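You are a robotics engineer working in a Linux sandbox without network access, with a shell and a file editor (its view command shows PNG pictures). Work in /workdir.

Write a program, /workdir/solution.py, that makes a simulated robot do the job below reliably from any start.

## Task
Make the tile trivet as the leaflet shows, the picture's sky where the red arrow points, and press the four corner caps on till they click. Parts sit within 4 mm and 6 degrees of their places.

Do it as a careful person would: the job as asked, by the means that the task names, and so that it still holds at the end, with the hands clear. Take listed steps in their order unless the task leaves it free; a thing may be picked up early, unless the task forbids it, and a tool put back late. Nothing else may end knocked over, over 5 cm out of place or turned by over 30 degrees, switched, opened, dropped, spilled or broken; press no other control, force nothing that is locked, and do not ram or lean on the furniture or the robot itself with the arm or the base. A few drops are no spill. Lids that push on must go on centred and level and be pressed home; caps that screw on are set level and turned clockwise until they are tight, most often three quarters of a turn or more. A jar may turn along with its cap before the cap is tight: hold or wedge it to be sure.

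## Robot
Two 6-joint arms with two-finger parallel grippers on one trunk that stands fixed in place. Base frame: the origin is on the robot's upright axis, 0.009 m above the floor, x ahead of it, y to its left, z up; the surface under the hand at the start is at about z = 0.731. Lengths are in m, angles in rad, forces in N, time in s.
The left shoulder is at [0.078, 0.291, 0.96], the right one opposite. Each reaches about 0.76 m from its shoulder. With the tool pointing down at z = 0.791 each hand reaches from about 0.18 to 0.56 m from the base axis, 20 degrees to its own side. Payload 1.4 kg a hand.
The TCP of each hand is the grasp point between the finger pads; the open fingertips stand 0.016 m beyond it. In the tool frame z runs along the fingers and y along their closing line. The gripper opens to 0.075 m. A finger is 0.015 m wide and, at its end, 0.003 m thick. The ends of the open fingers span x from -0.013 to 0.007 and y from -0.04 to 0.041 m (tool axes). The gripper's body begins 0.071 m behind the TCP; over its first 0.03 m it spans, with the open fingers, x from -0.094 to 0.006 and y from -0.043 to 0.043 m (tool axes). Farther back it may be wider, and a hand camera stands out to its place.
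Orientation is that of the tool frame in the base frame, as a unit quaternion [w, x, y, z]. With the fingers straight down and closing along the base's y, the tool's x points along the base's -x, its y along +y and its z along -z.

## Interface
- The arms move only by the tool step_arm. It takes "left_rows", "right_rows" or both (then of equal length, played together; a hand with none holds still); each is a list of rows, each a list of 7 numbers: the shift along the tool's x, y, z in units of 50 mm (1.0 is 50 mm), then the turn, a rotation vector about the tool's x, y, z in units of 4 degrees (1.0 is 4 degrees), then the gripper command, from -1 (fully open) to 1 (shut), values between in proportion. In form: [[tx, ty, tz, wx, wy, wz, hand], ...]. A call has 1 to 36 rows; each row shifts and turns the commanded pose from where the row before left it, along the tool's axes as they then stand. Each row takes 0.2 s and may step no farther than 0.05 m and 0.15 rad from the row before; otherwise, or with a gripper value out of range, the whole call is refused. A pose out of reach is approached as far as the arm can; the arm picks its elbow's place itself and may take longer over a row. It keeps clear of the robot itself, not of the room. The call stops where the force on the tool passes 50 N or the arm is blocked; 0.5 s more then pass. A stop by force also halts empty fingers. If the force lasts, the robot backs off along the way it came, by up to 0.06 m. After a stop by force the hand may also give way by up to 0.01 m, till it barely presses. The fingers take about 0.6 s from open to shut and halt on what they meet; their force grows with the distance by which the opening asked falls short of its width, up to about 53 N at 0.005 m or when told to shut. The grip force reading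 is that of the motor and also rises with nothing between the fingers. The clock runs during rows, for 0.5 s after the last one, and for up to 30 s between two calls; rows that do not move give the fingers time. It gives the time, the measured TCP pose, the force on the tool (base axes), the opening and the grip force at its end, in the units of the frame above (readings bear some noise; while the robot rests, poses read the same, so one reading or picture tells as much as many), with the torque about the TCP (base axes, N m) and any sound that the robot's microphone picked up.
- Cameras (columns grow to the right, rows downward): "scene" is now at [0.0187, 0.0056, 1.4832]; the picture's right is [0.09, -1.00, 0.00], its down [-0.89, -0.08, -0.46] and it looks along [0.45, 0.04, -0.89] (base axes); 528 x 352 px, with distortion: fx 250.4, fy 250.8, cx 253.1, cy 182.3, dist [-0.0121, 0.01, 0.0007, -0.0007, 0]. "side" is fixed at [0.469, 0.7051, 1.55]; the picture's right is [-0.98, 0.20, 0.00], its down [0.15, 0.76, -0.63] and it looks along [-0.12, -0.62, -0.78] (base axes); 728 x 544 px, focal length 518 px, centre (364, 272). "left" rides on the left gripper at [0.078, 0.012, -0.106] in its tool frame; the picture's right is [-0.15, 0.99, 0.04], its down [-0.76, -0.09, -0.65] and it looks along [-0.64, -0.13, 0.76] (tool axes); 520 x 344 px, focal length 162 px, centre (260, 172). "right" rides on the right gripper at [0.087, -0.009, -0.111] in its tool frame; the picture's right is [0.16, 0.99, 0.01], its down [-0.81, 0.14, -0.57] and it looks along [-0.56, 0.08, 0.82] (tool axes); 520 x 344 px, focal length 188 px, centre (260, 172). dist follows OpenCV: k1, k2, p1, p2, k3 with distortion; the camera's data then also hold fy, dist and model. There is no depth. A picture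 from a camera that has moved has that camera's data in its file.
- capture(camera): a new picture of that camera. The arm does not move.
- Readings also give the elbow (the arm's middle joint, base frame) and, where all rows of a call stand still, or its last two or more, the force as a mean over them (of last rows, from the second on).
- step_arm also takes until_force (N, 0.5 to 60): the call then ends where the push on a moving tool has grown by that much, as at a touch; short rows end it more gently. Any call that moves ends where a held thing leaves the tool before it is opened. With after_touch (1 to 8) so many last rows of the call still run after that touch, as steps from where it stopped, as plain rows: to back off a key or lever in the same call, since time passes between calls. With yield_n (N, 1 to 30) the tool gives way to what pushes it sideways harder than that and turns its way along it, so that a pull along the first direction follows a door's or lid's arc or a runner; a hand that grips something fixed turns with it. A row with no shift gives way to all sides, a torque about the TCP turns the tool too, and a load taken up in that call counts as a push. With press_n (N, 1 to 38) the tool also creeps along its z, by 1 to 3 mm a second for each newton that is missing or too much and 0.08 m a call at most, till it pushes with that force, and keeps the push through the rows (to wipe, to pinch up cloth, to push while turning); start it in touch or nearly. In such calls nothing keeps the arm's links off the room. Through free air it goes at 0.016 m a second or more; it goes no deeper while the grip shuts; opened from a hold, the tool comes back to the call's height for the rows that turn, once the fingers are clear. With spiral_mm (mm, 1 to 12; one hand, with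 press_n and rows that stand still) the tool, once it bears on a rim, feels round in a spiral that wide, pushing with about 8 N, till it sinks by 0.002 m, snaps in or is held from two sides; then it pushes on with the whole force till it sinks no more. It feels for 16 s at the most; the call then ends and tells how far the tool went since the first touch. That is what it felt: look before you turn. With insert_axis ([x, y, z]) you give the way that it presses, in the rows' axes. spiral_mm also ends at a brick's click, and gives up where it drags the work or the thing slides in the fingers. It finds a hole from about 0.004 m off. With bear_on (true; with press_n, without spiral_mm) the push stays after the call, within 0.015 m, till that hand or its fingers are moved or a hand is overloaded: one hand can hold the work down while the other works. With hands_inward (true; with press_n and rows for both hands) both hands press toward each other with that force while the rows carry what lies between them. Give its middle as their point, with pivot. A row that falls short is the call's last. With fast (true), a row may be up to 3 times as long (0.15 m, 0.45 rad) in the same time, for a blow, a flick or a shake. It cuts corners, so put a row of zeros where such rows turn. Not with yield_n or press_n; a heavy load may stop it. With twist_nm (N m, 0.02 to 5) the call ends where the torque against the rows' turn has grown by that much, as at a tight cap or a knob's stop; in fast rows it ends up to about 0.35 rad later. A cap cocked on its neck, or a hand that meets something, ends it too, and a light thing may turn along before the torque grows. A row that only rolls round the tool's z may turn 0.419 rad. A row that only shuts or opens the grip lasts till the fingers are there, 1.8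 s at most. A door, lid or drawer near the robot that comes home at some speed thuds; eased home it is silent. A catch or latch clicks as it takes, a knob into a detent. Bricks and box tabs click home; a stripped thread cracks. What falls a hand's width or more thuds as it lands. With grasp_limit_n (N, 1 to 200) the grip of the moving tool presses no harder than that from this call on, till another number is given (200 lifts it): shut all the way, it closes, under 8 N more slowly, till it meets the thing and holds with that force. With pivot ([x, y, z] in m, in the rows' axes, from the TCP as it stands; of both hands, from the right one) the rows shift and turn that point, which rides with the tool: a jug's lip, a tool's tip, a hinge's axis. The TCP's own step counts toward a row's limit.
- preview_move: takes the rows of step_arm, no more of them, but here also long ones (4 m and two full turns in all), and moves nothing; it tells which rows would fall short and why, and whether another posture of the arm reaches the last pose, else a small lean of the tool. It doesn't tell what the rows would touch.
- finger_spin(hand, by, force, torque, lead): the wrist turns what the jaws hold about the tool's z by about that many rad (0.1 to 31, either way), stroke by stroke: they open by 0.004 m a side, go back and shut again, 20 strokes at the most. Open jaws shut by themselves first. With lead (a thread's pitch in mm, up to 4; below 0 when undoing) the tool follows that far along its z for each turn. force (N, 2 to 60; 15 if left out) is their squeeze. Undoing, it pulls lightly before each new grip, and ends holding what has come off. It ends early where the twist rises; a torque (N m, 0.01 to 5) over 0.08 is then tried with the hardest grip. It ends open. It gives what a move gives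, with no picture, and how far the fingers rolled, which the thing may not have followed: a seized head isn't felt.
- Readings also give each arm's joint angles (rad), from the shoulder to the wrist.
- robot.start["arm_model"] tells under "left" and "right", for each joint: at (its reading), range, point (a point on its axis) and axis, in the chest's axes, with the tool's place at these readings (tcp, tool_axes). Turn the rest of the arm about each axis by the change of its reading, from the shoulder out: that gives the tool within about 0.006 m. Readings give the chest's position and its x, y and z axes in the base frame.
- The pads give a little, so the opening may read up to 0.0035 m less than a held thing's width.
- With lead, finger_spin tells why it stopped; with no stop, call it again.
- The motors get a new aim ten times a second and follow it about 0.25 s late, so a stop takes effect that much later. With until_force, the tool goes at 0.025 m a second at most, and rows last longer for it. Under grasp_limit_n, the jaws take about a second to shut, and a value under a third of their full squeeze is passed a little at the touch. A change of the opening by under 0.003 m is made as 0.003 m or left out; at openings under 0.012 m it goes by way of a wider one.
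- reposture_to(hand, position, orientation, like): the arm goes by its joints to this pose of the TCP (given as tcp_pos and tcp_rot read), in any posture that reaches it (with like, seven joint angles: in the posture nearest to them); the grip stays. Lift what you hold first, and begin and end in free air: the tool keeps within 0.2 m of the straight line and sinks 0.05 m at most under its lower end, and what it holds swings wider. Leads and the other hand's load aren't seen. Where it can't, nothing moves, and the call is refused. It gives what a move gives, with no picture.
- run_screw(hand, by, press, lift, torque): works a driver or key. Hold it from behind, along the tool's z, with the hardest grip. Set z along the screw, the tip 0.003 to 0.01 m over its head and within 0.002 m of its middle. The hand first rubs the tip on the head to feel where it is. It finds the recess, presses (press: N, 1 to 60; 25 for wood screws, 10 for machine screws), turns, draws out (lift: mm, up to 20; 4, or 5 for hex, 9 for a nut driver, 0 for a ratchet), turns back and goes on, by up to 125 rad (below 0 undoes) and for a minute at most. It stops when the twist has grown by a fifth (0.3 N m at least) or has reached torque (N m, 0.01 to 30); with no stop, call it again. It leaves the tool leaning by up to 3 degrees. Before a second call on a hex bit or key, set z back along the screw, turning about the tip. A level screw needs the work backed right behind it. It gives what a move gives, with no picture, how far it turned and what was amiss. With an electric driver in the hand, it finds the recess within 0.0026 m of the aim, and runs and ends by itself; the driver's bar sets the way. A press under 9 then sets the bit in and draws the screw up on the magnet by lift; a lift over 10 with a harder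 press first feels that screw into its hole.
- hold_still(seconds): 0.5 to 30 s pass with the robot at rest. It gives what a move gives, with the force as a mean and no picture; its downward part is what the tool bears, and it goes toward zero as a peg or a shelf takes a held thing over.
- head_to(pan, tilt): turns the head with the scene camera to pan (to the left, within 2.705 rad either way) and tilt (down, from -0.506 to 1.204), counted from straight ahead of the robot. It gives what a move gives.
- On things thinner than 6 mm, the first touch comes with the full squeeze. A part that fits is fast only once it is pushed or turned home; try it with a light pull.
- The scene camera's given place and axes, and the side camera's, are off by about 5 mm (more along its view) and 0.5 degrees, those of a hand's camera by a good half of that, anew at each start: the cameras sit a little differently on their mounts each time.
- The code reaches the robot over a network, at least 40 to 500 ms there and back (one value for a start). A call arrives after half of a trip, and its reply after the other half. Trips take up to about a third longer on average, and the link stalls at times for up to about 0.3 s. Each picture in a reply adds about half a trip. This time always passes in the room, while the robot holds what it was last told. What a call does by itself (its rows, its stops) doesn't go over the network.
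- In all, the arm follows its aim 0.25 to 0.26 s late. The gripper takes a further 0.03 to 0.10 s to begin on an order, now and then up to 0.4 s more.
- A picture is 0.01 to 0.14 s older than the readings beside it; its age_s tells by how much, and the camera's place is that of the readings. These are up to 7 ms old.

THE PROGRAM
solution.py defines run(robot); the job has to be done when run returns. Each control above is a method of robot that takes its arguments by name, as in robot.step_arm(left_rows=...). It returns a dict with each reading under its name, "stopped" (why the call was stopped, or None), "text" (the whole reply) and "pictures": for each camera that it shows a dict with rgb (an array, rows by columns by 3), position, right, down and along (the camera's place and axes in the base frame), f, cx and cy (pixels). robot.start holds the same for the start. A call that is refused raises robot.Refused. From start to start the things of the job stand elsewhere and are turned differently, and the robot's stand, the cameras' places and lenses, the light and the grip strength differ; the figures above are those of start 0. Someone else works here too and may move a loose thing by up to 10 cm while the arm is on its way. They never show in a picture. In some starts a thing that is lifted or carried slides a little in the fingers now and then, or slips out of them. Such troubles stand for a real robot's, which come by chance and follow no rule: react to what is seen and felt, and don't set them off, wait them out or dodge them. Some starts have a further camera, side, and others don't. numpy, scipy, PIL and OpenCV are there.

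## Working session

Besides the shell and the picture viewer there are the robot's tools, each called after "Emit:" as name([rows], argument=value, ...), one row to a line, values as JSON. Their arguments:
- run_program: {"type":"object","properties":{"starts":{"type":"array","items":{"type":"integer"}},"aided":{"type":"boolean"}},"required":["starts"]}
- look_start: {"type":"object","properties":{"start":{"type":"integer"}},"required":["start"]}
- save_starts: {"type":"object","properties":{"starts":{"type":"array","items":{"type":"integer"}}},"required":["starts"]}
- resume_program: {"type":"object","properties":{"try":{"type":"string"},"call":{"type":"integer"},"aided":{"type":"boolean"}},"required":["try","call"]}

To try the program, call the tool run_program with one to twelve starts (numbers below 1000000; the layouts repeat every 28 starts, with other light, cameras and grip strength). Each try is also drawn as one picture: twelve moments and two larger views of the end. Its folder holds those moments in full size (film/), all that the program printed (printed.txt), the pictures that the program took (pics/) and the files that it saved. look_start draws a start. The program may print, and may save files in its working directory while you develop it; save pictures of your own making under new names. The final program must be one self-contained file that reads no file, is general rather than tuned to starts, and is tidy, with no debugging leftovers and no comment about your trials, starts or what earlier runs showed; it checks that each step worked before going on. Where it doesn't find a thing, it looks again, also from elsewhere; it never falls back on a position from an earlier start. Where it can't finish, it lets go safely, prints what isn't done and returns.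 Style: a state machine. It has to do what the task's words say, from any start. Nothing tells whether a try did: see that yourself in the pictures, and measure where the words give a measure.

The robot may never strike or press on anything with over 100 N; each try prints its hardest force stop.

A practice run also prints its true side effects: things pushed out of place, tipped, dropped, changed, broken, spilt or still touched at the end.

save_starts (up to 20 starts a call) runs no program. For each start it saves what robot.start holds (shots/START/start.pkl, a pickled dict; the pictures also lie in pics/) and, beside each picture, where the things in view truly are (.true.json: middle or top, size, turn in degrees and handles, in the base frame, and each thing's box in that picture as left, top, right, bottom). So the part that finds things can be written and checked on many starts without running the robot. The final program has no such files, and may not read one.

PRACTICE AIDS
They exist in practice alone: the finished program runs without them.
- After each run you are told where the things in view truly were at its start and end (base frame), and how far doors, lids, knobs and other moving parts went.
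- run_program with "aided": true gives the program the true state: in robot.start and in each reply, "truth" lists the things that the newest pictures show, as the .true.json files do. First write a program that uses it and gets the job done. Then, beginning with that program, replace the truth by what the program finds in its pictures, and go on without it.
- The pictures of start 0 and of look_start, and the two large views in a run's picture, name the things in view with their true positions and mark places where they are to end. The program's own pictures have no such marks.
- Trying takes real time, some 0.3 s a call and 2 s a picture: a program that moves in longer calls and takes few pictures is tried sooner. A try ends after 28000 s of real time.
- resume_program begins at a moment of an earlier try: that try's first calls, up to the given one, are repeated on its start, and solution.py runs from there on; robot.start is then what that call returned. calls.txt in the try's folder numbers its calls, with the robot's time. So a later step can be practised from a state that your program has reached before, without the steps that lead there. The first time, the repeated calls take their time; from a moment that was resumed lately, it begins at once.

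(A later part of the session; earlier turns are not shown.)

View /workdir/v/a.png

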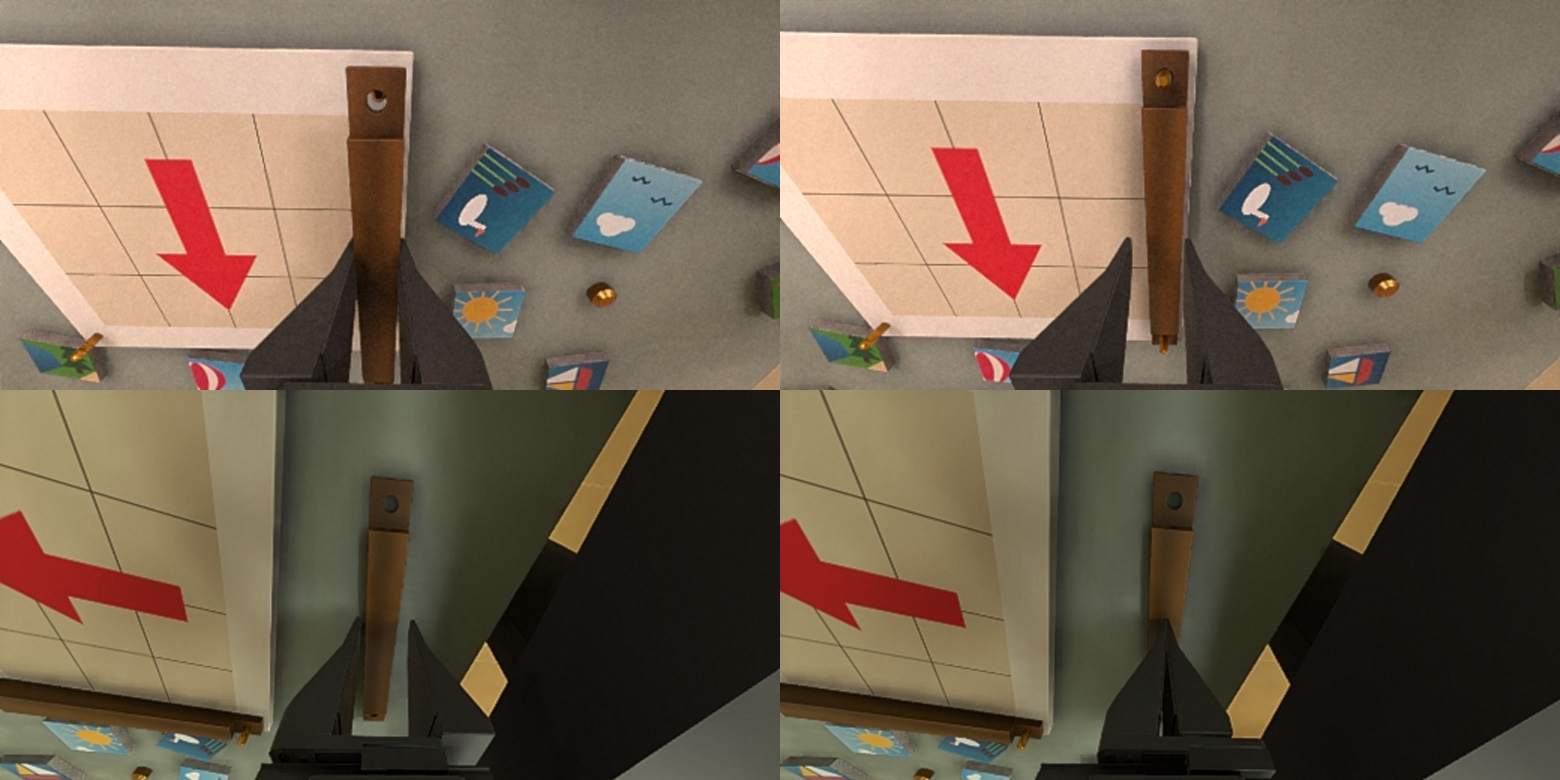

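Emit:
run_program(starts=[15], aided=true)

```text
start 15: the program crashed; ended at 185 s after 201 calls; force stops 0; side effects: none; picture: runs/012_start15/film.png
truly, at the start (base frame, m): trivet board middle [0.407, -0.103, 0.762], turned -104.0 degrees; short rail middle [0.206, -0.053, 0.75], turned 75.0 degrees; long rail middle [0.317, 0.242, 0.75], turned 86.0 degrees; short rail middle [0.265, -0.014, 0.75], turned -100.0 degrees; long rail middle [0.429, -0.62, 0.75], turned 49.0 degrees; sun tile middle [0.517, 0.069, 0.748], turned 79.0 degrees; cloud tile middle [0.428, 0.25, 0.748], turned -122.0 degrees; balloon tile middle [0.544, -0.175, 0.748], turned 67.0 degrees; birds tile middle [0.446, 0.16, 0.748], turned -118.0 degrees; peak tile middle [0.18, -0.285, 0.748], turned 75.0 degrees; ridge tile middle [0.323, -0.506, 0.748], turned -96.0 degrees; basket tile middle [0.439, -0.386, 0.748], turned -132.0 degrees; house tile middle [0.302, -0.372, 0.748], turned -147.0 degrees; swan tile middle [0.425, 0.078, 0.748], turned -43.0 degrees; boat tile middle [0.62, 0.145, 0.748], turned 178.0 degrees; fir tile middle [0.491, -0.301, 0.748], turned 60.0 degrees
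truly, at the end (base frame, m): trivet board middle [0.407, -0.103, 0.762], turned -104.0 degrees; short rail middle [0.206, -0.053, 0.75], turned 75.0 degrees; long rail middle [0.317, 0.242, 0.75], turned 86.0 degrees; short rail middle [0.265, -0.014, 0.75], turned -100.0 degrees; long rail middle [0.429, -0.62, 0.75], turned 49.0 degrees; sun tile middle [0.517, 0.069, 0.748], turned 79.0 degrees; cloud tile middle [0.428, 0.25, 0.748], turned -122.0 degrees; balloon tile middle [0.544, -0.175, 0.748], turned 67.0 degrees; birds tile middle [0.446, 0.16, 0.748], turned -118.0 degrees; peak tile middle [0.18, -0.285, 0.748], turned 75.0 degrees; ridge tile middle [0.323, -0.506, 0.748], turned -96.0 degrees; basket tile middle [0.439, -0.386, 0.748], turned -132.0 degrees; house tile middle [0.302, -0.372, 0.748], turned -147.0 degrees; swan tile middle [0.425, 0.078, 0.748], turned -43.0 degrees; boat tile middle [0.62, 0.145, 0.748], turned 178.0 degrees; fir tile middle [0.491, -0.301, 0.748], turned 60.0 degrees
Traceback (most recent call last):
  File "solution.py", line 1312, in run
    for i in range(25): d=.7*d+rng.normal(0,.006,6); send('dither',[q0+d+s for s in (.024,-.02,.016,-.012,.008,-.004,0)])
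                                                     ~~~~^^^^^^^^^^^^^^^^^^^^^^^^^^^^^^^^^^^^^^^^^^^^^^^^^^^^^^^^^^^^^^^^
  File "solution.py", line 1304, in send
    r=a.play(between(P[:-1],P[1:])); out.append((tag,np.array(Q),backward('left',a.reading),r['left_contact_force'],r['time_s']))
  File "solution.py", line 557, in play
    reply = self.robot.step_arm(**{self.side + "_rows": rows[first:first + 36]}, **options)
Refused: row 2 steps farther than a row can; nothing moved
```

```bash
cd /workdir && wc -l src/*.py exp/*.py dev/*.py | tail -50 && cat src/00_head.py src/10_geometry.py
```

```text
    25 src/00_head.py
   134 src/10_geometry.py
    57 src/20_picture.py
   136 src/22_shapes.py
   140 src/30_vision.py
   146 src/40_arm.py
   153 src/50_table.py
   114 src/60_plan.py
   123 src/70_skills.py
   115 src/75_build.py
   132 src/80_job.py
    76 exp/base.py
    24 exp/e1.py
    36 exp/e2.py
    63 exp/e3.py
    12 exp/e4.py
    16 exp/e5.py
    17 exp/e6.py
    76 exp/rec.py
    84 dev/cal.py
    37 dev/cal2.py
    25 dev/cal3.py
    18 dev/common.py
    23 dev/fine.py
    14 dev/fine2.py
     4 dev/lib.py
    15 dev/replay.py
    14 dev/t1.py
    24 dev/t2.py
    27 dev/t3.py
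    20 dev/t4.py
    28 dev/t5.py
    21 dev/t6.py
    27 dev/t7.py
    22 dev/t8.py
    38 dev/tex.py
  2036 total
"""Builds the tile trivet with a two-armed robot.

The scene camera finds the parts; the hand cameras measure them closely and, by looking at
the board, also tell how far the arms truly are from their readings. A state machine
(class Job) works through the leaflet's steps and checks each one before the next.

Poses are 4x4 matrices in the base frame; most helpers take whole stacks of them.
"""
import collections
import copy

import cv2
import numpy as np
from scipy import ndimage
from scipy.optimize import least_squares
from scipy.spatial.transform import Rotation

MM = 0.001
DEG = np.pi / 180
X, Y, Z = 0, 1, 2
UP = np.array([0.0, 0.0, 1.0])


class Setback(Exception):
    """A step did not work out; the job lets go, looks again and retries."""
# ---------------------------------------------------------------- geometry

def shift(x=0.0, y=0.0, z=0.0):
    place = np.stack(np.broadcast_arrays(x, y, z), -1)
    pose = np.tile(np.eye(4), place.shape[:-1] + (1, 1))
    pose[..., :3, 3] = place
    return pose


def spin(axis, angle):
    pose = np.tile(np.eye(4), np.shape(angle) + (1, 1))
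    i, j = (axis + 1) % 3, (axis + 2) % 3
    pose[..., i, i] = pose[..., j, j] = np.cos(angle)
    pose[..., j, i] = np.sin(angle)
    pose[..., i, j] = -np.sin(angle)
    return pose


def level(x, y, z, yaw):
    return shift(x, y, z) @ spin(Z, yaw)


def raised(pose, height):
    return shift(z=height) @ pose


def inverse(pose):
    return np.linalg.inv(pose)


def origin(pose):
    return pose[..., :3, 3]


def heading(pose):
    return np.arctan2(pose[..., 1, 0], pose[..., 0, 0])


def wrapped(angle):
    return (angle + np.pi) % (2 * np.pi) - np.pi


def length(vector):
    return np.linalg.norm(vector, axis=-1)


def carried(pose, points):
    """Points (n x 3) given in the pose's frame, in the frame that the pose is given in."""
    return points @ np.swapaxes(pose[..., :3, :3], -1, -2) + pose[..., None, :3, 3]


def from_twist(twist):
    """The pose for a shift and a rotation vector."""
    pose = shift(*twist[:3])
    pose[:3, :3] = Rotation.from_rotvec(twist[3:]).as_matrix()
    return pose


def between(start, end):
    """The shift and rotation vector that lead from start to end, in the axes of start."""
    step = inverse(start) @ end
    return np.concatenate([origin(step), Rotation.from_matrix(step[..., :3, :3]).as_rotvec()], -1)


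def straight(start, end):
    """Poses along the straight line from start to end."""
    whole = between(start, end)
    return np.array([start @ from_twist(share * whole) for share in np.linspace(0.1, 1, 10)])


def combinations(*choices):
    """One flat array for each list of choices; together they run through all combinations."""
    return [grid.ravel() for grid in np.meshgrid(*choices, indexing="ij")]


# ---------------------------------------------------------------- kinematics

SHOULDERS = {"left": np.array([0.06, 0.3, 0.96]), "right": np.array([0.06, -0.3, 0.96])}
CRANK, UPPER_ARM, FOREARM, WRIST_LINK, ELBOW_BEND = 0.02, 0.264, 0.2522, 0.074, 0.2402
WRIST = shift(-0.044, 0, -0.1663)
DOWN = spin(Y, np.pi)
JOINTS_LOW = np.array([-2.5, -1.5, 0.42, -1.5, -1.5, -2.02])
JOINTS_HIGH = np.array([2.5, 2.0, 3.0, 1.5, 1.5, 2.02])
BACKLASH = 0.12 * DEG
# Likely size of an arm's errors: joint offsets, sag, the camera's mount and the arm's own mount.
OFFSETS, SAG, CAMERA_MOUNT, ARM_MOUNT = slice(0, 6), slice(6, 10), slice(10, 16), slice(16, 22)
ERROR_SPREAD = np.repeat([0.02, 0.05, 0.03, 0.003, 0.005, 0.001, 0.02, 0.001],
                         [4, 2, 4, 3, 3, 3, 2, 1])


def forward(side, joints):
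    """The tool's pose at these joint angles."""
    q = np.moveaxis(joints, -1, 0)
    return (shift(*SHOULDERS[side]) @ spin(Z, q[0]) @ shift(CRANK)
            @ spin(Y, q[1]) @ shift(z=UPPER_ARM)
            @ spin(Y, q[2] - ELBOW_BEND) @ shift(z=FOREARM)
            @ spin(Y, q[3] + ELBOW_BEND) @ shift(z=WRIST_LINK)
            @ DOWN @ spin(X, q[4]) @ spin(Z, q[5]) @ DOWN @ inverse(WRIST))


def backward(side, pose):
    """The joint angles for a tool pose; out of reach, the elbow comes out straight."""
    x, y, z = np.moveaxis(origin(pose @ WRIST) - SHOULDERS[side], -1, 0)
    swing = np.arctan2(y, x)
    hand = spin(Z, -swing) @ pose @ DOWN
    pitch = np.arctan2(hand[..., 0, 2], hand[..., 2, 2])
    out = np.hypot(x, y) - CRANK + WRIST_LINK * np.sin(pitch)
    up = z + WRIST_LINK * np.cos(pitch)
    cosine = (out ** 2 + up ** 2 - UPPER_ARM ** 2 - FOREARM ** 2) / (2 * UPPER_ARM * FOREARM)
    elbow = np.arccos(np.clip(cosine, -1, 1))
    lift = np.arctan2(out, up) - np.arctan2(FOREARM * np.sin(elbow),
                                            UPPER_ARM + FOREARM * np.cos(elbow))
    return np.stack([swing, lift, elbow + ELBOW_BEND, pitch + np.pi - lift - elbow - ELBOW_BEND,
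                     -np.arcsin(hand[..., 1, 2]),
                     np.arctan2(hand[..., 1, 0], hand[..., 1, 1])], -1)


def joint_errors(joints, errors):
    """True minus read joint angles: a fixed offset each, and sag under the arm's weight."""
    q = np.moveaxis(joints, -1, 0)
    wrist = 0.12 * np.sin(q[1] + q[2] + q[3]) * np.cos(q[4])
    elbow = wrist + 0.5 * np.sin(q[1] + q[2] - ELBOW_BEND)
    shoulder = elbow + 0.9 * np.sin(q[1])
    sag = np.zeros_like(joints)
    sag[..., 1:5] = np.stack([shoulder, elbow, wrist, 0.12 * np.sin(q[4])], -1) * errors[SAG]
    return errors[OFFSETS] + sag


def arm_mount(side, errors):
    return shift(*SHOULDERS[side]) @ from_twist(errors[ARM_MOUNT]) @ shift(*-SHOULDERS[side])


def true_pose(side, joints, errors):
    return arm_mount(side, errors) @ forward(side, joints + joint_errors(joints, errors))
```

```bash
cd /workdir && cat src/22_shapes.py src/30_vision.py
```

```text
TABLE, WHITE, BEIGE, RED = (125, 130, 122), (235, 232, 222), (224, 208, 178), (195, 55, 45)
WOOD, BRASS = (125, 78, 52), (165, 125, 55)
ARROW = np.array([[0, 54.8], [-31.3, 7.25], [-11.8, 7.25], [-11.8, -50.5],
                  [11.8, -50.5], [11.8, 7.25], [31.3, 7.25]])
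CORNERS = np.array([[-1, 1], [1, 1], [1, -1], [-1, -1]])
PEGS = CORNERS * [107.0, 83.0]
PITCH = 48.4
BOARD_HEIGHT, PEG_HEIGHT, RAIL_HEIGHT, TILE_HEIGHT = 12, 24, 14, 10
CAP_PROFILE = [(7.5, 0), (7.5, 7), (4.5, 10)]


def box(half_x, half_y, bottom, top, x=0, y=0):
    return [[x - half_x, y - half_y, bottom], [x + half_x, y + half_y, top]]


def grown(boxes, margin):
    return boxes + np.array([[-margin], [margin]])


def stroke(start, end, z=0, drawn=False):
    """Edge samples along a line: point, direction, and whether it is a thin drawn line."""
    run = np.subtract(end, start)
    span = length(run)
    return [[*(start + run * at / span), z, *run / span, 0, drawn]
            for at in np.linspace(2, span - 2, int(span / 3) + 1)]


def outline(corners, z=0):
    return sum((stroke(a, b, z) for a, b in zip(corners, np.roll(corners, 1, 0))), [])


def circle(radius, z, x=0, count=24):
    return [[x + radius * np.cos(a), radius * np.sin(a), z, -np.sin(a), np.cos(a), 0, False]
            for a in np.arange(count) * 2 * np.pi / count]


class Shape:
    """A kind of part: its bulk as boxes, its edges, and its look from above.

    It is described in nominal millimetres and kept in metres, at the kit's scale.
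    """

    def __init__(self, kind, scale, boxes, edges, face, rim=6):
        self.kind, self.unit = kind, scale * MM
        self.boxes = np.array(boxes) * self.unit
        self.edges = np.array(edges) * np.repeat([self.unit, 1], [3, 4])
        self.face = face * self.unit
        self.size = self.boxes[:, 1].max(0)
        columns, rows = 2 * np.int32(np.round(self.size[:2] / self.unit) + rim)
        self.look = np.full((rows, columns, 3), TABLE, np.float32)
        self.middle = np.array([columns - 1, rows - 1]) / 2
        self.radius = length(self.middle) * self.unit

    def paint(self, corners, colour):
        inside = corners - 0.5 * np.sign(corners) + self.middle
        cv2.fillPoly(self.look, [np.int32(np.round(inside))], colour)

    def pattern(self, turn, cell, half):
        """The look, turned and resampled, as zero-mean tones, and the weight of each cell."""
        warp = cv2.getRotationMatrix2D(self.middle, -turn / DEG, self.unit / cell)
        warp[:, 2] += half - self.middle
        size = (2 * half + 1,) * 2
        soft = cv2.GaussianBlur(self.look, (0, 0), 0.75 * cell / self.unit)
        pattern = tones(cv2.warpAffine(soft, warp, size, borderMode=cv2.BORDER_REPLICATE))
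        pattern[..., 1:] = cv2.GaussianBlur(pattern, (0, 0), 0.9)[..., 1:]  # cameras smear colour
        weight = cv2.warpAffine(np.ones(soft.shape[:2], np.float32), warp, size)
        return pattern - np.tensordot(weight, pattern) / weight.sum(), weight

    def joined(self, other, slot):
        """This shape with another one built in, square to its axes."""
        whole = copy.deepcopy(self)
        whole.boxes = np.r_[self.boxes, np.sort(carried(slot, other.boxes), 1)]
        if other.kind == "rail":
            edges = other.edges
            whole.edges = np.r_[self.edges, np.c_[carried(slot, edges[:, :3]),
                                                  edges[:, 3:6] @ slot[:3, :3].T, edges[:, 6:]]]
        warp = cv2.getRotationMatrix2D(other.middle, -heading(slot) / DEG, 1)
        warp[:, 2] += self.middle - other.middle + origin(slot)[:2] / self.unit
        look = cv2.warpAffine(other.look, warp, self.look.shape[1::-1], flags=cv2.INTER_NEAREST,
                              borderValue=TABLE)
        whole.look = np.where((look == TABLE).all(2, keepdims=True), self.look, look)
        return whole

    def edges_from(self, eye):
        """The edge samples that an eye at this point of the shape's frame sees."""
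        points = self.edges[:, :3]
        if self.kind == "cap":
            shadow = (points - eye)[:, :2] / (eye - points)[:, 2:]
            return self.edges[cv2.convexHull(shadow.astype(np.float32), returnPoints=False)[:, 0]]
        return self.edges[~shaded(eye, points, grown(self.boxes, -0.2 * MM))]


def board_shape(scale):
    rim, field = CORNERS * [121, 97], CORNERS * [96.5, 72.4]
    lines = sum([stroke((x, -72), (x, 72), drawn=True) for x in (-PITCH, 0, PITCH)]
                + [stroke((-96, y), (96, y), drawn=True) for y in (-PITCH / 2, PITCH / 2)], [])
    lines = [s for s in lines if cv2.pointPolygonTest(np.float32(ARROW), s[:2], True) < -4]
    boxes = [box(121, 97, -BOARD_HEIGHT, 0)] + [box(3, 3, 0, PEG_HEIGHT, *peg) for peg in PEGS]
    shape = Shape("board", scale, boxes, outline(rim) + outline(field) + outline(ARROW) + lines,
                  0, rim=12)
    for corners, colour in (rim, WHITE), (field, BEIGE), (ARROW, RED):
        shape.paint(corners, colour)
    return shape


def rail_shape(scale, long):
    """A long rail has its half laps on top, a short one below."""
    hole, lap = (PEGS[1, 0], RAIL_HEIGHT) if long else (PEGS[1, 1], RAIL_HEIGHT / 2)
    whole, middle = CORNERS * [hole + 10, 10], CORNERS * [hole - 10, 10]
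    edges = outline(whole if long else middle, RAIL_HEIGHT)
    for end in -1, 1:
        edges += circle(3.75, lap, end * hole)
        if not long:
            corners = np.array([[-10, 10], [10, 10], [10, -10], [-10, -10]]) * end + [end * hole, 0]
            edges += sum((stroke(a, b, lap) for a, b in zip(corners, corners[1:])), [])
    boxes = [box(*middle[1], 0, RAIL_HEIGHT), box(*whole[1], lap - RAIL_HEIGHT / 2, lap)]
    shape = Shape("rail", scale, boxes, edges, RAIL_HEIGHT, rim=10)
    shape.paint(whole, WOOD)
    return shape


def tile_shape(scale, row, column):
    shape = Shape("tile", scale, [box(23.9, 23.9, 0, TILE_HEIGHT)],
                  outline(CORNERS * 23.45, TILE_HEIGHT), TILE_HEIGHT)
    lines = PICTURE.split()[16 * row:16 * row + 16]
    face = [[PALETTE[letter] for letter in line[16 * column:16 * column + 16]] for line in lines]
    shape.look[6:-6, 6:-6] = np.kron(face[::-1], np.ones((3, 3, 1)))
    return shape


def cap_shape(scale):
    radius, height = np.max(CAP_PROFILE, 0)
    edges = sum((circle(*ring, count=48) for ring in CAP_PROFILE), [])
    shape = Shape("cap", scale, [box(radius, radius, 0, height)], edges, height / 2, rim=8)
    shape.paint(np.array(circle(radius + 0.5, 0))[:, :2], BRASS)
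    return shape
# ---------------------------------------------------------------- vision

def tones(rgb):
    """Brightness and two colour contrasts, in which exposure and colour cast are offsets."""
    mix = np.array([[0.2, 1.0, 0.5], [0.2, -1.0, 0.5], [0.2, 0.0, -1.0]], np.float32)
    return np.log(np.asarray(rgb, np.float32) + 25) @ mix


def shaded(eye, points, boxes):
    """Which points have one of the boxes between them and the eye."""
    steps = (boxes - points[:, None, None]) / (eye - points + 1e-12)[:, None, None]
    enter, leave = steps.min(2).max(-1), steps.max(2).min(-1)
    return ((enter < leave) & (leave > 0) & (enter < 1)).any(1)


class View:
    """A picture without lens distortion, and the pose of its camera."""

    def __init__(self, picture, pose):
        self.pose = pose
        self.focal = picture["f"]
        self.centre = np.array([picture["cx"], picture["cy"]]) - 0.5
        self.rgb = np.asarray(picture["rgb"], np.float32)
        if picture.get("dist") is not None:
            plain = np.array([[self.focal, 0, self.centre[0]], [0, self.focal, self.centre[1]],
                              [0, 0, 1]])
            lens = plain.copy()
            lens[1, 1] = picture["fy"]
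            maps = cv2.initUndistortRectifyMap(lens, np.asarray(picture["dist"]), None, plain,
                                               self.rgb.shape[1::-1], cv2.CV_32FC1)
            self.rgb = cv2.remap(self.rgb, *maps, cv2.INTER_CUBIC).clip(0, 255)
        self.clear = np.pad(np.ones(np.subtract(self.rgb.shape[:2], 6), np.uint8), 3)

    def pixels(self, points):
        local = carried(inverse(self.pose), points)
        return local[..., :2] / np.maximum(local[..., 2:], 1e-3) * self.focal + self.centre

    def blank(self, points):
        """Leaves out what lies behind the hull of these points."""
        cv2.fillConvexPoly(self.clear, cv2.convexHull(self.pixels(points).round().astype(np.int32)), 0)

    def shows(self, points):
        spots = self.pixels(points).astype(np.float32)
        seen = cv2.remap(self.clear, spots.reshape(-1, spots.shape[-2], 2), None, cv2.INTER_NEAREST)
        return seen.reshape(spots.shape[:-1]) > 0

    def colours(self, spots):
        return cv2.remap(self.rgb, spots.astype(np.float32), None, cv2.INTER_LINEAR,
                         borderMode=cv2.BORDER_REPLICATE)

    def from_above(self, plane, xs, ys):
        """The picture laid onto a plane (columns along its x), and which cells it covers."""
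        points = carried(plane, np.dstack(np.meshgrid(xs, ys, 0.0)))
        return self.colours(self.pixels(points)), self.shows(points)

    def likeness(self, shape, pose, reach, turns, cell):
        """How well the shape's top matches on a grid of places round a pose, at its best turn.

        Returns the places, their scores (1 is perfect) and their turns, in the pose's frame.
        """
        half = int(shape.radius / cell) + 1
        xs, ys = (cell * np.arange(-n, n + 1) for n in half + np.int32(np.ones(2) * reach / cell))
        rgb, seen = self.from_above(pose @ shift(z=shape.face), xs, ys)
        picture = tones(cv2.GaussianBlur(rgb, (0, 0), 0.6))
        picture -= np.median(picture[seen], 0) if seen.any() else 0
        picture[~seen] = 0
        moments = np.dstack([picture, (picture ** 2).sum(2)])
        scores = []
        for turn in turns:
            pattern, weight = shape.pattern(turn, cell, half)
            sums = cv2.filter2D(moments, -1, weight)[half:-half, half:-half]
            energy = sums[..., 3] - (sums[..., :3] ** 2).sum(2) / weight.sum()
            weighted = pattern * weight[..., None]
            common = cv2.matchTemplate(picture, weighted, cv2.TM_CCORR)
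            scores.append(2 * common / (energy + (weighted * pattern).sum()))
        places = np.dstack(np.meshgrid(xs[half:-half], ys[half:-half], 0.0))
        return (places.reshape(-1, 3), np.max(scores, 0).ravel(),
                np.asarray(turns)[np.argmax(scores, 0)].ravel())

    def search(self, shape, pose, reach, turns, cell):
        """The best match near a pose, and its score."""
        places, scores, turns = self.likeness(shape, pose, reach, turns, cell)
        best = scores.argmax()
        return pose @ level(*places[best], turns[best]), scores[best]

    def trace(self, pose, edges, radius):
        """Looks across each edge sample for the edge; gives pixels, normals and what was found."""
        spots = self.pixels(carried(pose, edges[:, :3]))
        along = self.pixels(carried(pose, edges[:, :3] + 1e-4 * edges[:, 3:6])) - spots
        normals = along[:, ::-1] * [1, -1] / length(along)[:, None]
        offsets = np.arange(-radius - 3, radius + 3.1, 0.5)
        profile = np.sqrt(self.colours(spots[:, None] + offsets[:, None] * normals[:, None]) + 25)
        step = length(ndimage.gaussian_filter1d(profile, 1.4, 1, order=1))
        line = 3 * ndimage.gaussian_filter1d(profile.mean(2), 1.4, 1, order=2, truncate=6)
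        strength, offsets = np.where(edges[:, 6:] > 0, line, step)[:, 5:-5], offsets[6:-6]
        before, here, after = strength[:, :-2], strength[:, 1:-1], strength[:, 2:]
        peaks = (here > before) & (here >= after) & (here > 0.08)
        merit = peaks * np.sqrt(np.abs(here)) * np.exp(-(offsets / radius) ** 2)
        pick = np.arange(len(edges)), merit.argmax(1)
        bend = np.minimum(before - 2 * here + after, -1e-9)
        found = offsets[pick[1]] + (0.25 * (before - after) / bend)[pick].clip(-0.25, 0.25)
        return spots + found[:, None] * normals, normals, peaks[pick]

    def fit(self, shape, guess, spread, others=(), radii=(4, 2, 2)):
        """Moves the shape's edges onto the picture's, keeping near the guess by its spread.

        Others are (shape, pose) pairs that may hide it. Returns the pose and the share of
        the visible edges that agree with it.
        """
        pose, stiffness = guess, np.asarray(spread) ** -2.0
        for radius in radii:
            edges = shape.edges_from(origin(inverse(pose) @ self.pose))
            points = carried(pose, edges[:, :3])
            visible = self.shows(points)
            for other, place in others:
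                visible &= ~shaded(origin(inverse(place) @ self.pose),
                                   carried(inverse(place), points), grown(other.boxes, 1.5 * MM))
            edges = edges[visible]
            if len(edges) < 6:
                return guess, 0.0
            spots, normals, found = self.trace(pose, edges, radius)
            for _ in range(5):
                relative = inverse(self.pose) @ pose
                local = carried(relative, edges[:, :3])
                miss = ((spots - self.pixels(carried(pose, edges[:, :3]))) * normals).sum(1)
                slope = np.c_[normals, -(normals * local[:, :2]).sum(1) / local[:, 2]]
                slope = self.focal / local[:, 2:] * slope @ relative[:3, :3]
                slope = np.c_[slope, np.cross(edges[:, :3], slope)]
                weighted = slope.T * found / (1 + (4 * miss / radius) ** 2) / 0.5
                pose = pose @ from_twist(np.linalg.solve(
                    weighted @ slope + np.diag(stiffness),
                    weighted @ miss - stiffness * between(guess, pose)))
        return pose, np.mean(found & (np.abs(miss) < 0.7))


def camera_pose(picture):
    pose = shift(*picture["position"])
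    axes = np.column_stack([picture["right"], picture["down"], picture["along"]])
    pose[:3, :3] = Rotation.from_matrix(axes).as_matrix()
    return pose
```

```bash
cd /workdir && cat src/40_arm.py src/50_table.py
```

```text
# ---------------------------------------------------------------- the arms

TIP = shift(z=0.016)
WIDEST = 0.075
ROW_UNITS = np.repeat([0.05, 4 * DEG], 3)
FINGER = MM * np.array([[9, -1.5, 17], [-9, -1.5, 17], [9, 5, 17], [9, 14, -15], [9, 34, -52],
                        [9, 34, -72], [-90, -1.5, -72]])
PALM = MM * np.array([[8, 70, -58], [8, -70, -58], [0, 60, -160], [0, -60, -160]])


def hand_at(spot, tilt=0.0, roll=0.0):
    """The tool pose with the fingertips at a spot, closing along its y, leaning along its x."""
    return spot @ spin(X, roll) @ spin(Y, -np.asarray(tilt)) @ DOWN @ inverse(TIP)


class Arm:
    """One arm with its gripper and camera. Its poses are true ones, not readings."""

    def __init__(self, robot, side):
        self.robot, self.side = robot, side
        self.errors = np.zeros(len(ERROR_SPREAD))
        self.swing = 0.0
        self.note(robot.start)
        self.opening = self.width
        self.load = self.hold = None  # the part in the fingers, and its pose in the tool's frame

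    def note(self, reply):
        w, x, y, z = reply[self.side + "_tcp_rot"]
        self.reading = shift(*reply[self.side + "_tcp_pos"])
        self.reading[:3, :3] = Rotation.from_quat([x, y, z, w]).as_matrix()
        self.joints = backward(self.side, self.reading)
        # The first joint's link trails its motor by the play in the gear.
        self.swing = np.clip(self.swing, self.joints[0] - BACKLASH, self.joints[0] + BACKLASH)
        self.lead = self.joints[0] - self.swing
        self.joints[0] = self.swing
        self.width = reply[self.side + "_width"]

    @property
    def pose(self):
        return true_pose(self.side, self.joints, self.errors)

    def joints_for(self, pose):
        joints = backward(self.side, inverse(arm_mount(self.side, self.errors)) @ pose)
        return joints - joint_errors(joints - joint_errors(joints, self.errors), self.errors)

    def reaches(self, pose, margin=0.0):
        joints = self.joints_for(pose)
        return ((joints > JOINTS_LOW + margin) & (joints < JOINTS_HIGH - margin)).all(-1)

    def play(self, steps, **options):
        """Sends steps (shift and turn in the tool's axes) as rows; returns the last reply."""
        rows = [[*(step / ROW_UNITS).tolist(), float(1 - 2 * min(self.opening / WIDEST, 1))]
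                for step in steps]
        for first in range(0, len(rows), 36):
            reply = self.robot.step_arm(**{self.side + "_rows": rows[first:first + 36]}, **options)
            self.note(reply)
            if reply["stopped"] and not options:
                raise Setback(reply["stopped"])
        return reply

    def follow(self, path, stride):
        """Moves through closely spaced poses, slowing down toward the last."""
        joints = np.r_[[self.joints], self.joints_for(path).clip(JOINTS_LOW, JOINTS_HIGH)]
        readings = forward(self.side, joints)
        steps = between(readings[:-1], readings[1:])
        rows = np.r_[0, np.cumsum(np.maximum(length(steps[:, :3]) / stride, length(steps[:, 3:]) / 0.12))]
        left = np.r_[np.arange(int(rows[-1]), 0, -1), 0.3, 0]
        marks = rows[-1] - left[left <= rows[-1]]
        joints = np.column_stack([np.interp(marks, rows, joint) for joint in joints.T])
        last_swing = np.diff(joints[:, 0], prepend=self.swing)[-3:].sum()
        joints[:, 0] += np.clip(self.lead + 1.5 * last_swing, -BACKLASH, BACKLASH)
        readings = np.r_[[self.reading], forward(self.side, joints)]
        self.play(between(readings[:-1], readings[1:]))

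    def go(self, goal, stride=0.012):
        """Moves along a straight line."""
        self.follow(straight(self.pose, goal), stride)

    def route(self, goal):
        """Poses on a direct way to the goal that keeps off the arm's own column."""
        shoulder = SHOULDERS[self.side]
        poses = true_pose(self.side, np.linspace(self.joints, self.joints_for(goal), 60), self.errors)
        swung = origin(poses) - shoulder
        x, y, z = np.linspace(swung[0], swung[-1], len(poses)).T
        radius = np.maximum(np.hypot(x, y), np.minimum(length(swung[:, :2]), 0.3))
        bearing = np.arctan2(y, x)
        poses = spin(Z, bearing - np.arctan2(swung[:, 1], swung[:, 0])) @ poses
        poses[:, :3, 3] = shoulder + np.c_[radius * np.cos(bearing), radius * np.sin(bearing), z]
        return poses

    def settle(self, goal, tolerance=2 * MM):
        """Goes to the goal and takes up what the soft joints leave over."""
        for _ in range(6):
            if length(origin(goal) - origin(self.pose)) < tolerance:
                break
            self.go(goal)

    def nudge(self, vector, rows=1, **options):
        """Shifts the aim by a vector; against something, that makes a light push."""
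        step = np.r_[vector @ self.pose[:3, :3] / rows, 0, 0, 0]
        return self.play([step] * rows, **options)

    def grip(self, opening, **options):
        self.opening = opening
        self.play(np.zeros((2, 6)), **options)

    def look(self):
        picture = self.robot.capture(camera=self.side)["pictures"][self.side]
        self.mount = inverse(self.reading) @ camera_pose(picture)
        pose = self.pose
        view = View(picture, pose @ self.mount @ from_twist(self.errors[CAMERA_MOUNT]))
        for hand in 1, -1:
            view.blank(carried(pose, (FINGER + [0, self.width / 2, 0]) * [1, hand, 1]))
        view.blank(carried(pose, PALM))
        return view


def calibrate(sightings, board):
    """Finds the arms' errors from their views of the resting board.

    A sighting holds an arm's joints, its camera mount and the board's pose in that camera.
    Returns the board's true pose and the factor by which the kit is larger than assumed.
    """
    arms = list(sightings)
    spread = np.r_[0.02, 0.02, 0.02, 0.05, 0.03, np.tile(ERROR_SPREAD, len(arms))]
    noise = np.repeat([0.35 * MM, 0.09 * DEG], 3)

    def unpack(values):
        values = values * spread
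        return board @ level(*values[:4]), 1 + values[4], values[5:].reshape(len(arms), -1)

    def misfit(values):
        place, factor, all_errors = unpack(values)
        misses = [values]
        for arm, errors in zip(arms, all_errors):
            joints, mounts, seen = (np.array(column) for column in zip(*sightings[arm]))
            seen[:, :3, 3] *= factor
            camera = true_pose(arm.side, joints, errors) @ mounts @ from_twist(errors[CAMERA_MOUNT])
            misses += list(between(place, camera @ seen) / noise)
        return np.concatenate(misses)

    place, factor, all_errors = unpack(least_squares(misfit, 0 * spread, loss="soft_l1", f_scale=2,
                                                     ftol=1e-5).x)
    for arm, errors in zip(arms, all_errors):
        arm.errors = errors
    return place, factor
# ---------------------------------------------------------------- the table and what is on it

TABLE_HEIGHT = 0.735  # roughly; the calibration finds it
CELL = 2 * MM
MAP_X, MAP_Y = np.arange(0, 1.0, CELL), np.arange(-0.9, 0.9, CELL)
PLATFORM = MM * np.array([box(168, 445, 0, 135)])
COLUMNS = MM * np.array([box(55, 55, 0, 260, 60, y) for y in (-300, 300)])
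ALL_TURNS = {"board": np.arange(0, 360, 10) * DEG, "tile": np.arange(0, 360, 15) * DEG,
             "rail": np.arange(-90, 90, 3) * DEG, "cap": np.zeros(1)}
SMALL_TURNS = {"board": np.arange(-12, 13, 2) * DEG, "tile": np.arange(-15, 16, 3) * DEG,
               "rail": np.arange(-5, 6) * DEG, "cap": np.zeros(1)}
LEAST_LIKENESS = 0.5


class Part:
    """A piece of the kit: where it lies, and its slot on the board once it is built in."""

    def __init__(self, name, shape):
        self.name, self.shape = name, shape
        self.pose = None
        self.slot = None
        self.score = 0.0


def map_cells(points):
    """Index of the map cell under each point."""
    return (np.clip(np.round((points[..., 1] - MAP_Y[0]) / CELL), 0, len(MAP_Y) - 1).astype(int),
            np.clip(np.round((points[..., 0] - MAP_X[0]) / CELL), 0, len(MAP_X) - 1).astype(int))


def depth_inside(mask):
    return CELL * cv2.distanceTransform(mask.astype(np.uint8), cv2.DIST_L2, 5)


def footprint(pose, corners):
    """The four corners of a box's base, in map pixels."""
    (x0, y0, _), (x1, y1, _) = corners
    rows, columns = map_cells(carried(pose, np.array([[x0, y0, 0], [x1, y0, 0],
                                                      [x1, y1, 0], [x0, y1, 0]])))
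    return np.int32(np.c_[columns, rows])


class Table:
    """What is known of the table top: its height, its free area and the kit's parts."""

    def __init__(self, arms, scale, board_pose):
        self.arms, self.unit = arms, scale * MM
        self.height = board_pose[2, 3] - BOARD_HEIGHT * self.unit
        self.board = Part("board", board_shape(scale))
        self.board.pose = board_pose
        self.parts = [Part(f"tile {column + 1} of row {row + 1}", tile_shape(scale, row, column))
                      for row in range(3) for column in range(4)]
        for name, shape, count in (("short rail", rail_shape(scale, False), 2),
                                   ("long rail", rail_shape(scale, True), 2),
                                   ("cap", cap_shape(scale), 4)):
            self.parts += [Part(name, shape) for _ in range(count)]
        self.bare = self.top = self.fixtures = None
        self.false_finds = []

    def loose(self):
        return [part for part in self.parts if part.slot is None and part.pose is not None]

    def solids(self, without=None):
        """Shape and pose of everything that lies on the table or the board."""
        return [(part.shape, part.pose if part.slot is None else self.board.pose @ part.slot)
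                for part in [self.board] + self.parts
                if part is not without and (part.pose is not None or part.slot is not None)]

    def find_surface(self, view):
        """Maps the bare table: the even surface that surrounds the board."""
        rgb, seen = view.from_above(shift(z=self.height), MAP_X, MAP_Y)
        picture = tones(cv2.GaussianBlur(rgb, (0, 0), 1.5))
        around = self.area([self.board], 0.08) & ~self.area([self.board], 0.02) & seen
        alike = (np.abs(picture - np.median(picture[around], 0)) < [0.3, 0.07, 0.1]).all(2)
        contrast = length(cv2.morphologyEx(picture, cv2.MORPH_GRADIENT, np.ones((3, 3))))
        patches = ndimage.label(depth_inside(seen & alike & (contrast < 0.04)) > 4 * MM)[0]
        touching = np.flatnonzero(np.bincount(patches[around & (patches > 0)]) > 50)
        span = np.zeros(patches.shape, np.uint8)
        core = np.isin(patches, touching).astype(np.uint8)
        cv2.fillConvexPoly(span, cv2.convexHull(cv2.findNonZero(core)), 1)
        near = MAP_X < self.board.pose[0, 3] + 0.1
        self.bare = depth_inside(~((core > 0) | (patches > 0) & (span > 0) & near)) < 0.01

    def find_fixtures(self):
        """Maps what is neither table nor kit; behind the table's near edge it may stand tall."""
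        top = self.bare | self.area([self.board] + self.loose(), 0.015)
        self.top = depth_inside(depth_inside(~top) < 0.018) > 0.018
        behind = ~self.top & np.maximum.accumulate(self.top, 1)
        self.fixtures = np.minimum(2 * depth_inside(behind), 0.3)
        for corners in *PLATFORM, *COLUMNS:
            cv2.fillConvexPoly(self.fixtures, footprint(shift(), corners), corners[1, 2])

    def area(self, parts, margin):
        """The map cells under these parts."""
        mask = np.zeros((len(MAP_Y), len(MAP_X)), np.uint8)
        for part in parts:
            for corners in part.shape.boxes:
                cv2.fillConvexPoly(mask, footprint(part.pose, grown(corners, margin)), 1)
        return mask > 0

    def relief(self, without=None):
        """Height of all things above the table, each with a 45 degree skirt as a margin."""
        layers = []
        for shape, pose in self.solids(without):
            for corners in shape.boxes:
                top = pose[2, 3] + corners[1, 2] - self.height
                layers += [(top - skirt, footprint(pose, grown(corners, skirt)))
                           for skirt in np.arange(0, min(top, 0.012), CELL)]
        heights = np.zeros_like(self.fixtures)
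        for height, corners in sorted(layers, key=lambda layer: layer[0]):
            cv2.fillConvexPoly(heights, corners, height)
        return np.maximum(heights, self.fixtures)

    def survey(self, view):
        """Finds the loose parts: near their last places, or else anywhere on the table."""
        for part in self.loose():
            pose, score = view.search(part.shape, part.pose, 0.012, SMALL_TURNS[part.shape.kind], 3 * MM)
            part.pose = pose if score > part.score - 0.12 else None
        missing = [part for part in self.parts if part.slot is None and part.pose is None]
        self.discover(view, [part for part in missing if part.shape.kind != "cap"], 0.09, 0.35)
        self.discover(view, [part for part in missing if part.shape.kind == "cap"], 0.05, 0.8)

    def discover(self, view, missing, window, least_table):
        """Gives the missing parts the best matches that have enough table in a window round them."""
        middle = shift(0.49, -0.05, self.height)
        known = self.bare | self.area([self.board] + self.loose(), 0.012)
        table = cv2.blur(known.astype(np.float32), (int(window / CELL),) * 2)
        scores, turns = {}, {}
        for shape in {part.shape for part in missing}:
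            places, scores[shape], turns[shape] = view.likeness(shape, middle, (0.33, 0.75),
                                                                ALL_TURNS[shape.kind], 4 * MM)
            points = carried(middle, places)
            scores[shape] -= np.maximum(least_table - table[map_cells(points)], 0)
            for doubted, spot in self.false_finds:
                scores[shape] -= 0.15 * (doubted is shape) * (length(points - spot) < 0.015)
        while missing:
            vacant = ~self.area([self.board] + self.loose(), 6 * MM)[map_cells(points)]
            part = max(missing, key=lambda other: (scores[other.shape] * vacant).max())
            missing.remove(part)
            best = (scores[part.shape] * vacant).argmax()
            pose, part.score = view.search(part.shape, level(*points[best], turns[part.shape][best]),
                                           0.004, SMALL_TURNS[part.shape.kind], 3 * MM)
            if part.score > LEAST_LIKENESS:
                part.pose = pose


def find_board(view, shape, height):
    """The bare board's pose anywhere in the scene picture; its height follows from its size."""
    guess, score = view.search(shape, shift(0.47, 0, height), (0.28, 0.55), ALL_TURNS["board"], 6 * MM)
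    pose, share = view.fit(shape, guess, [0.02, 0.02, 0.08, 1e-4, 1e-4, 0.1], radii=(6, 4, 3, 2, 2))
    if score < LEAST_LIKENESS or share < 0.4:
        raise Setback("the board is not in view")
    return pose
```

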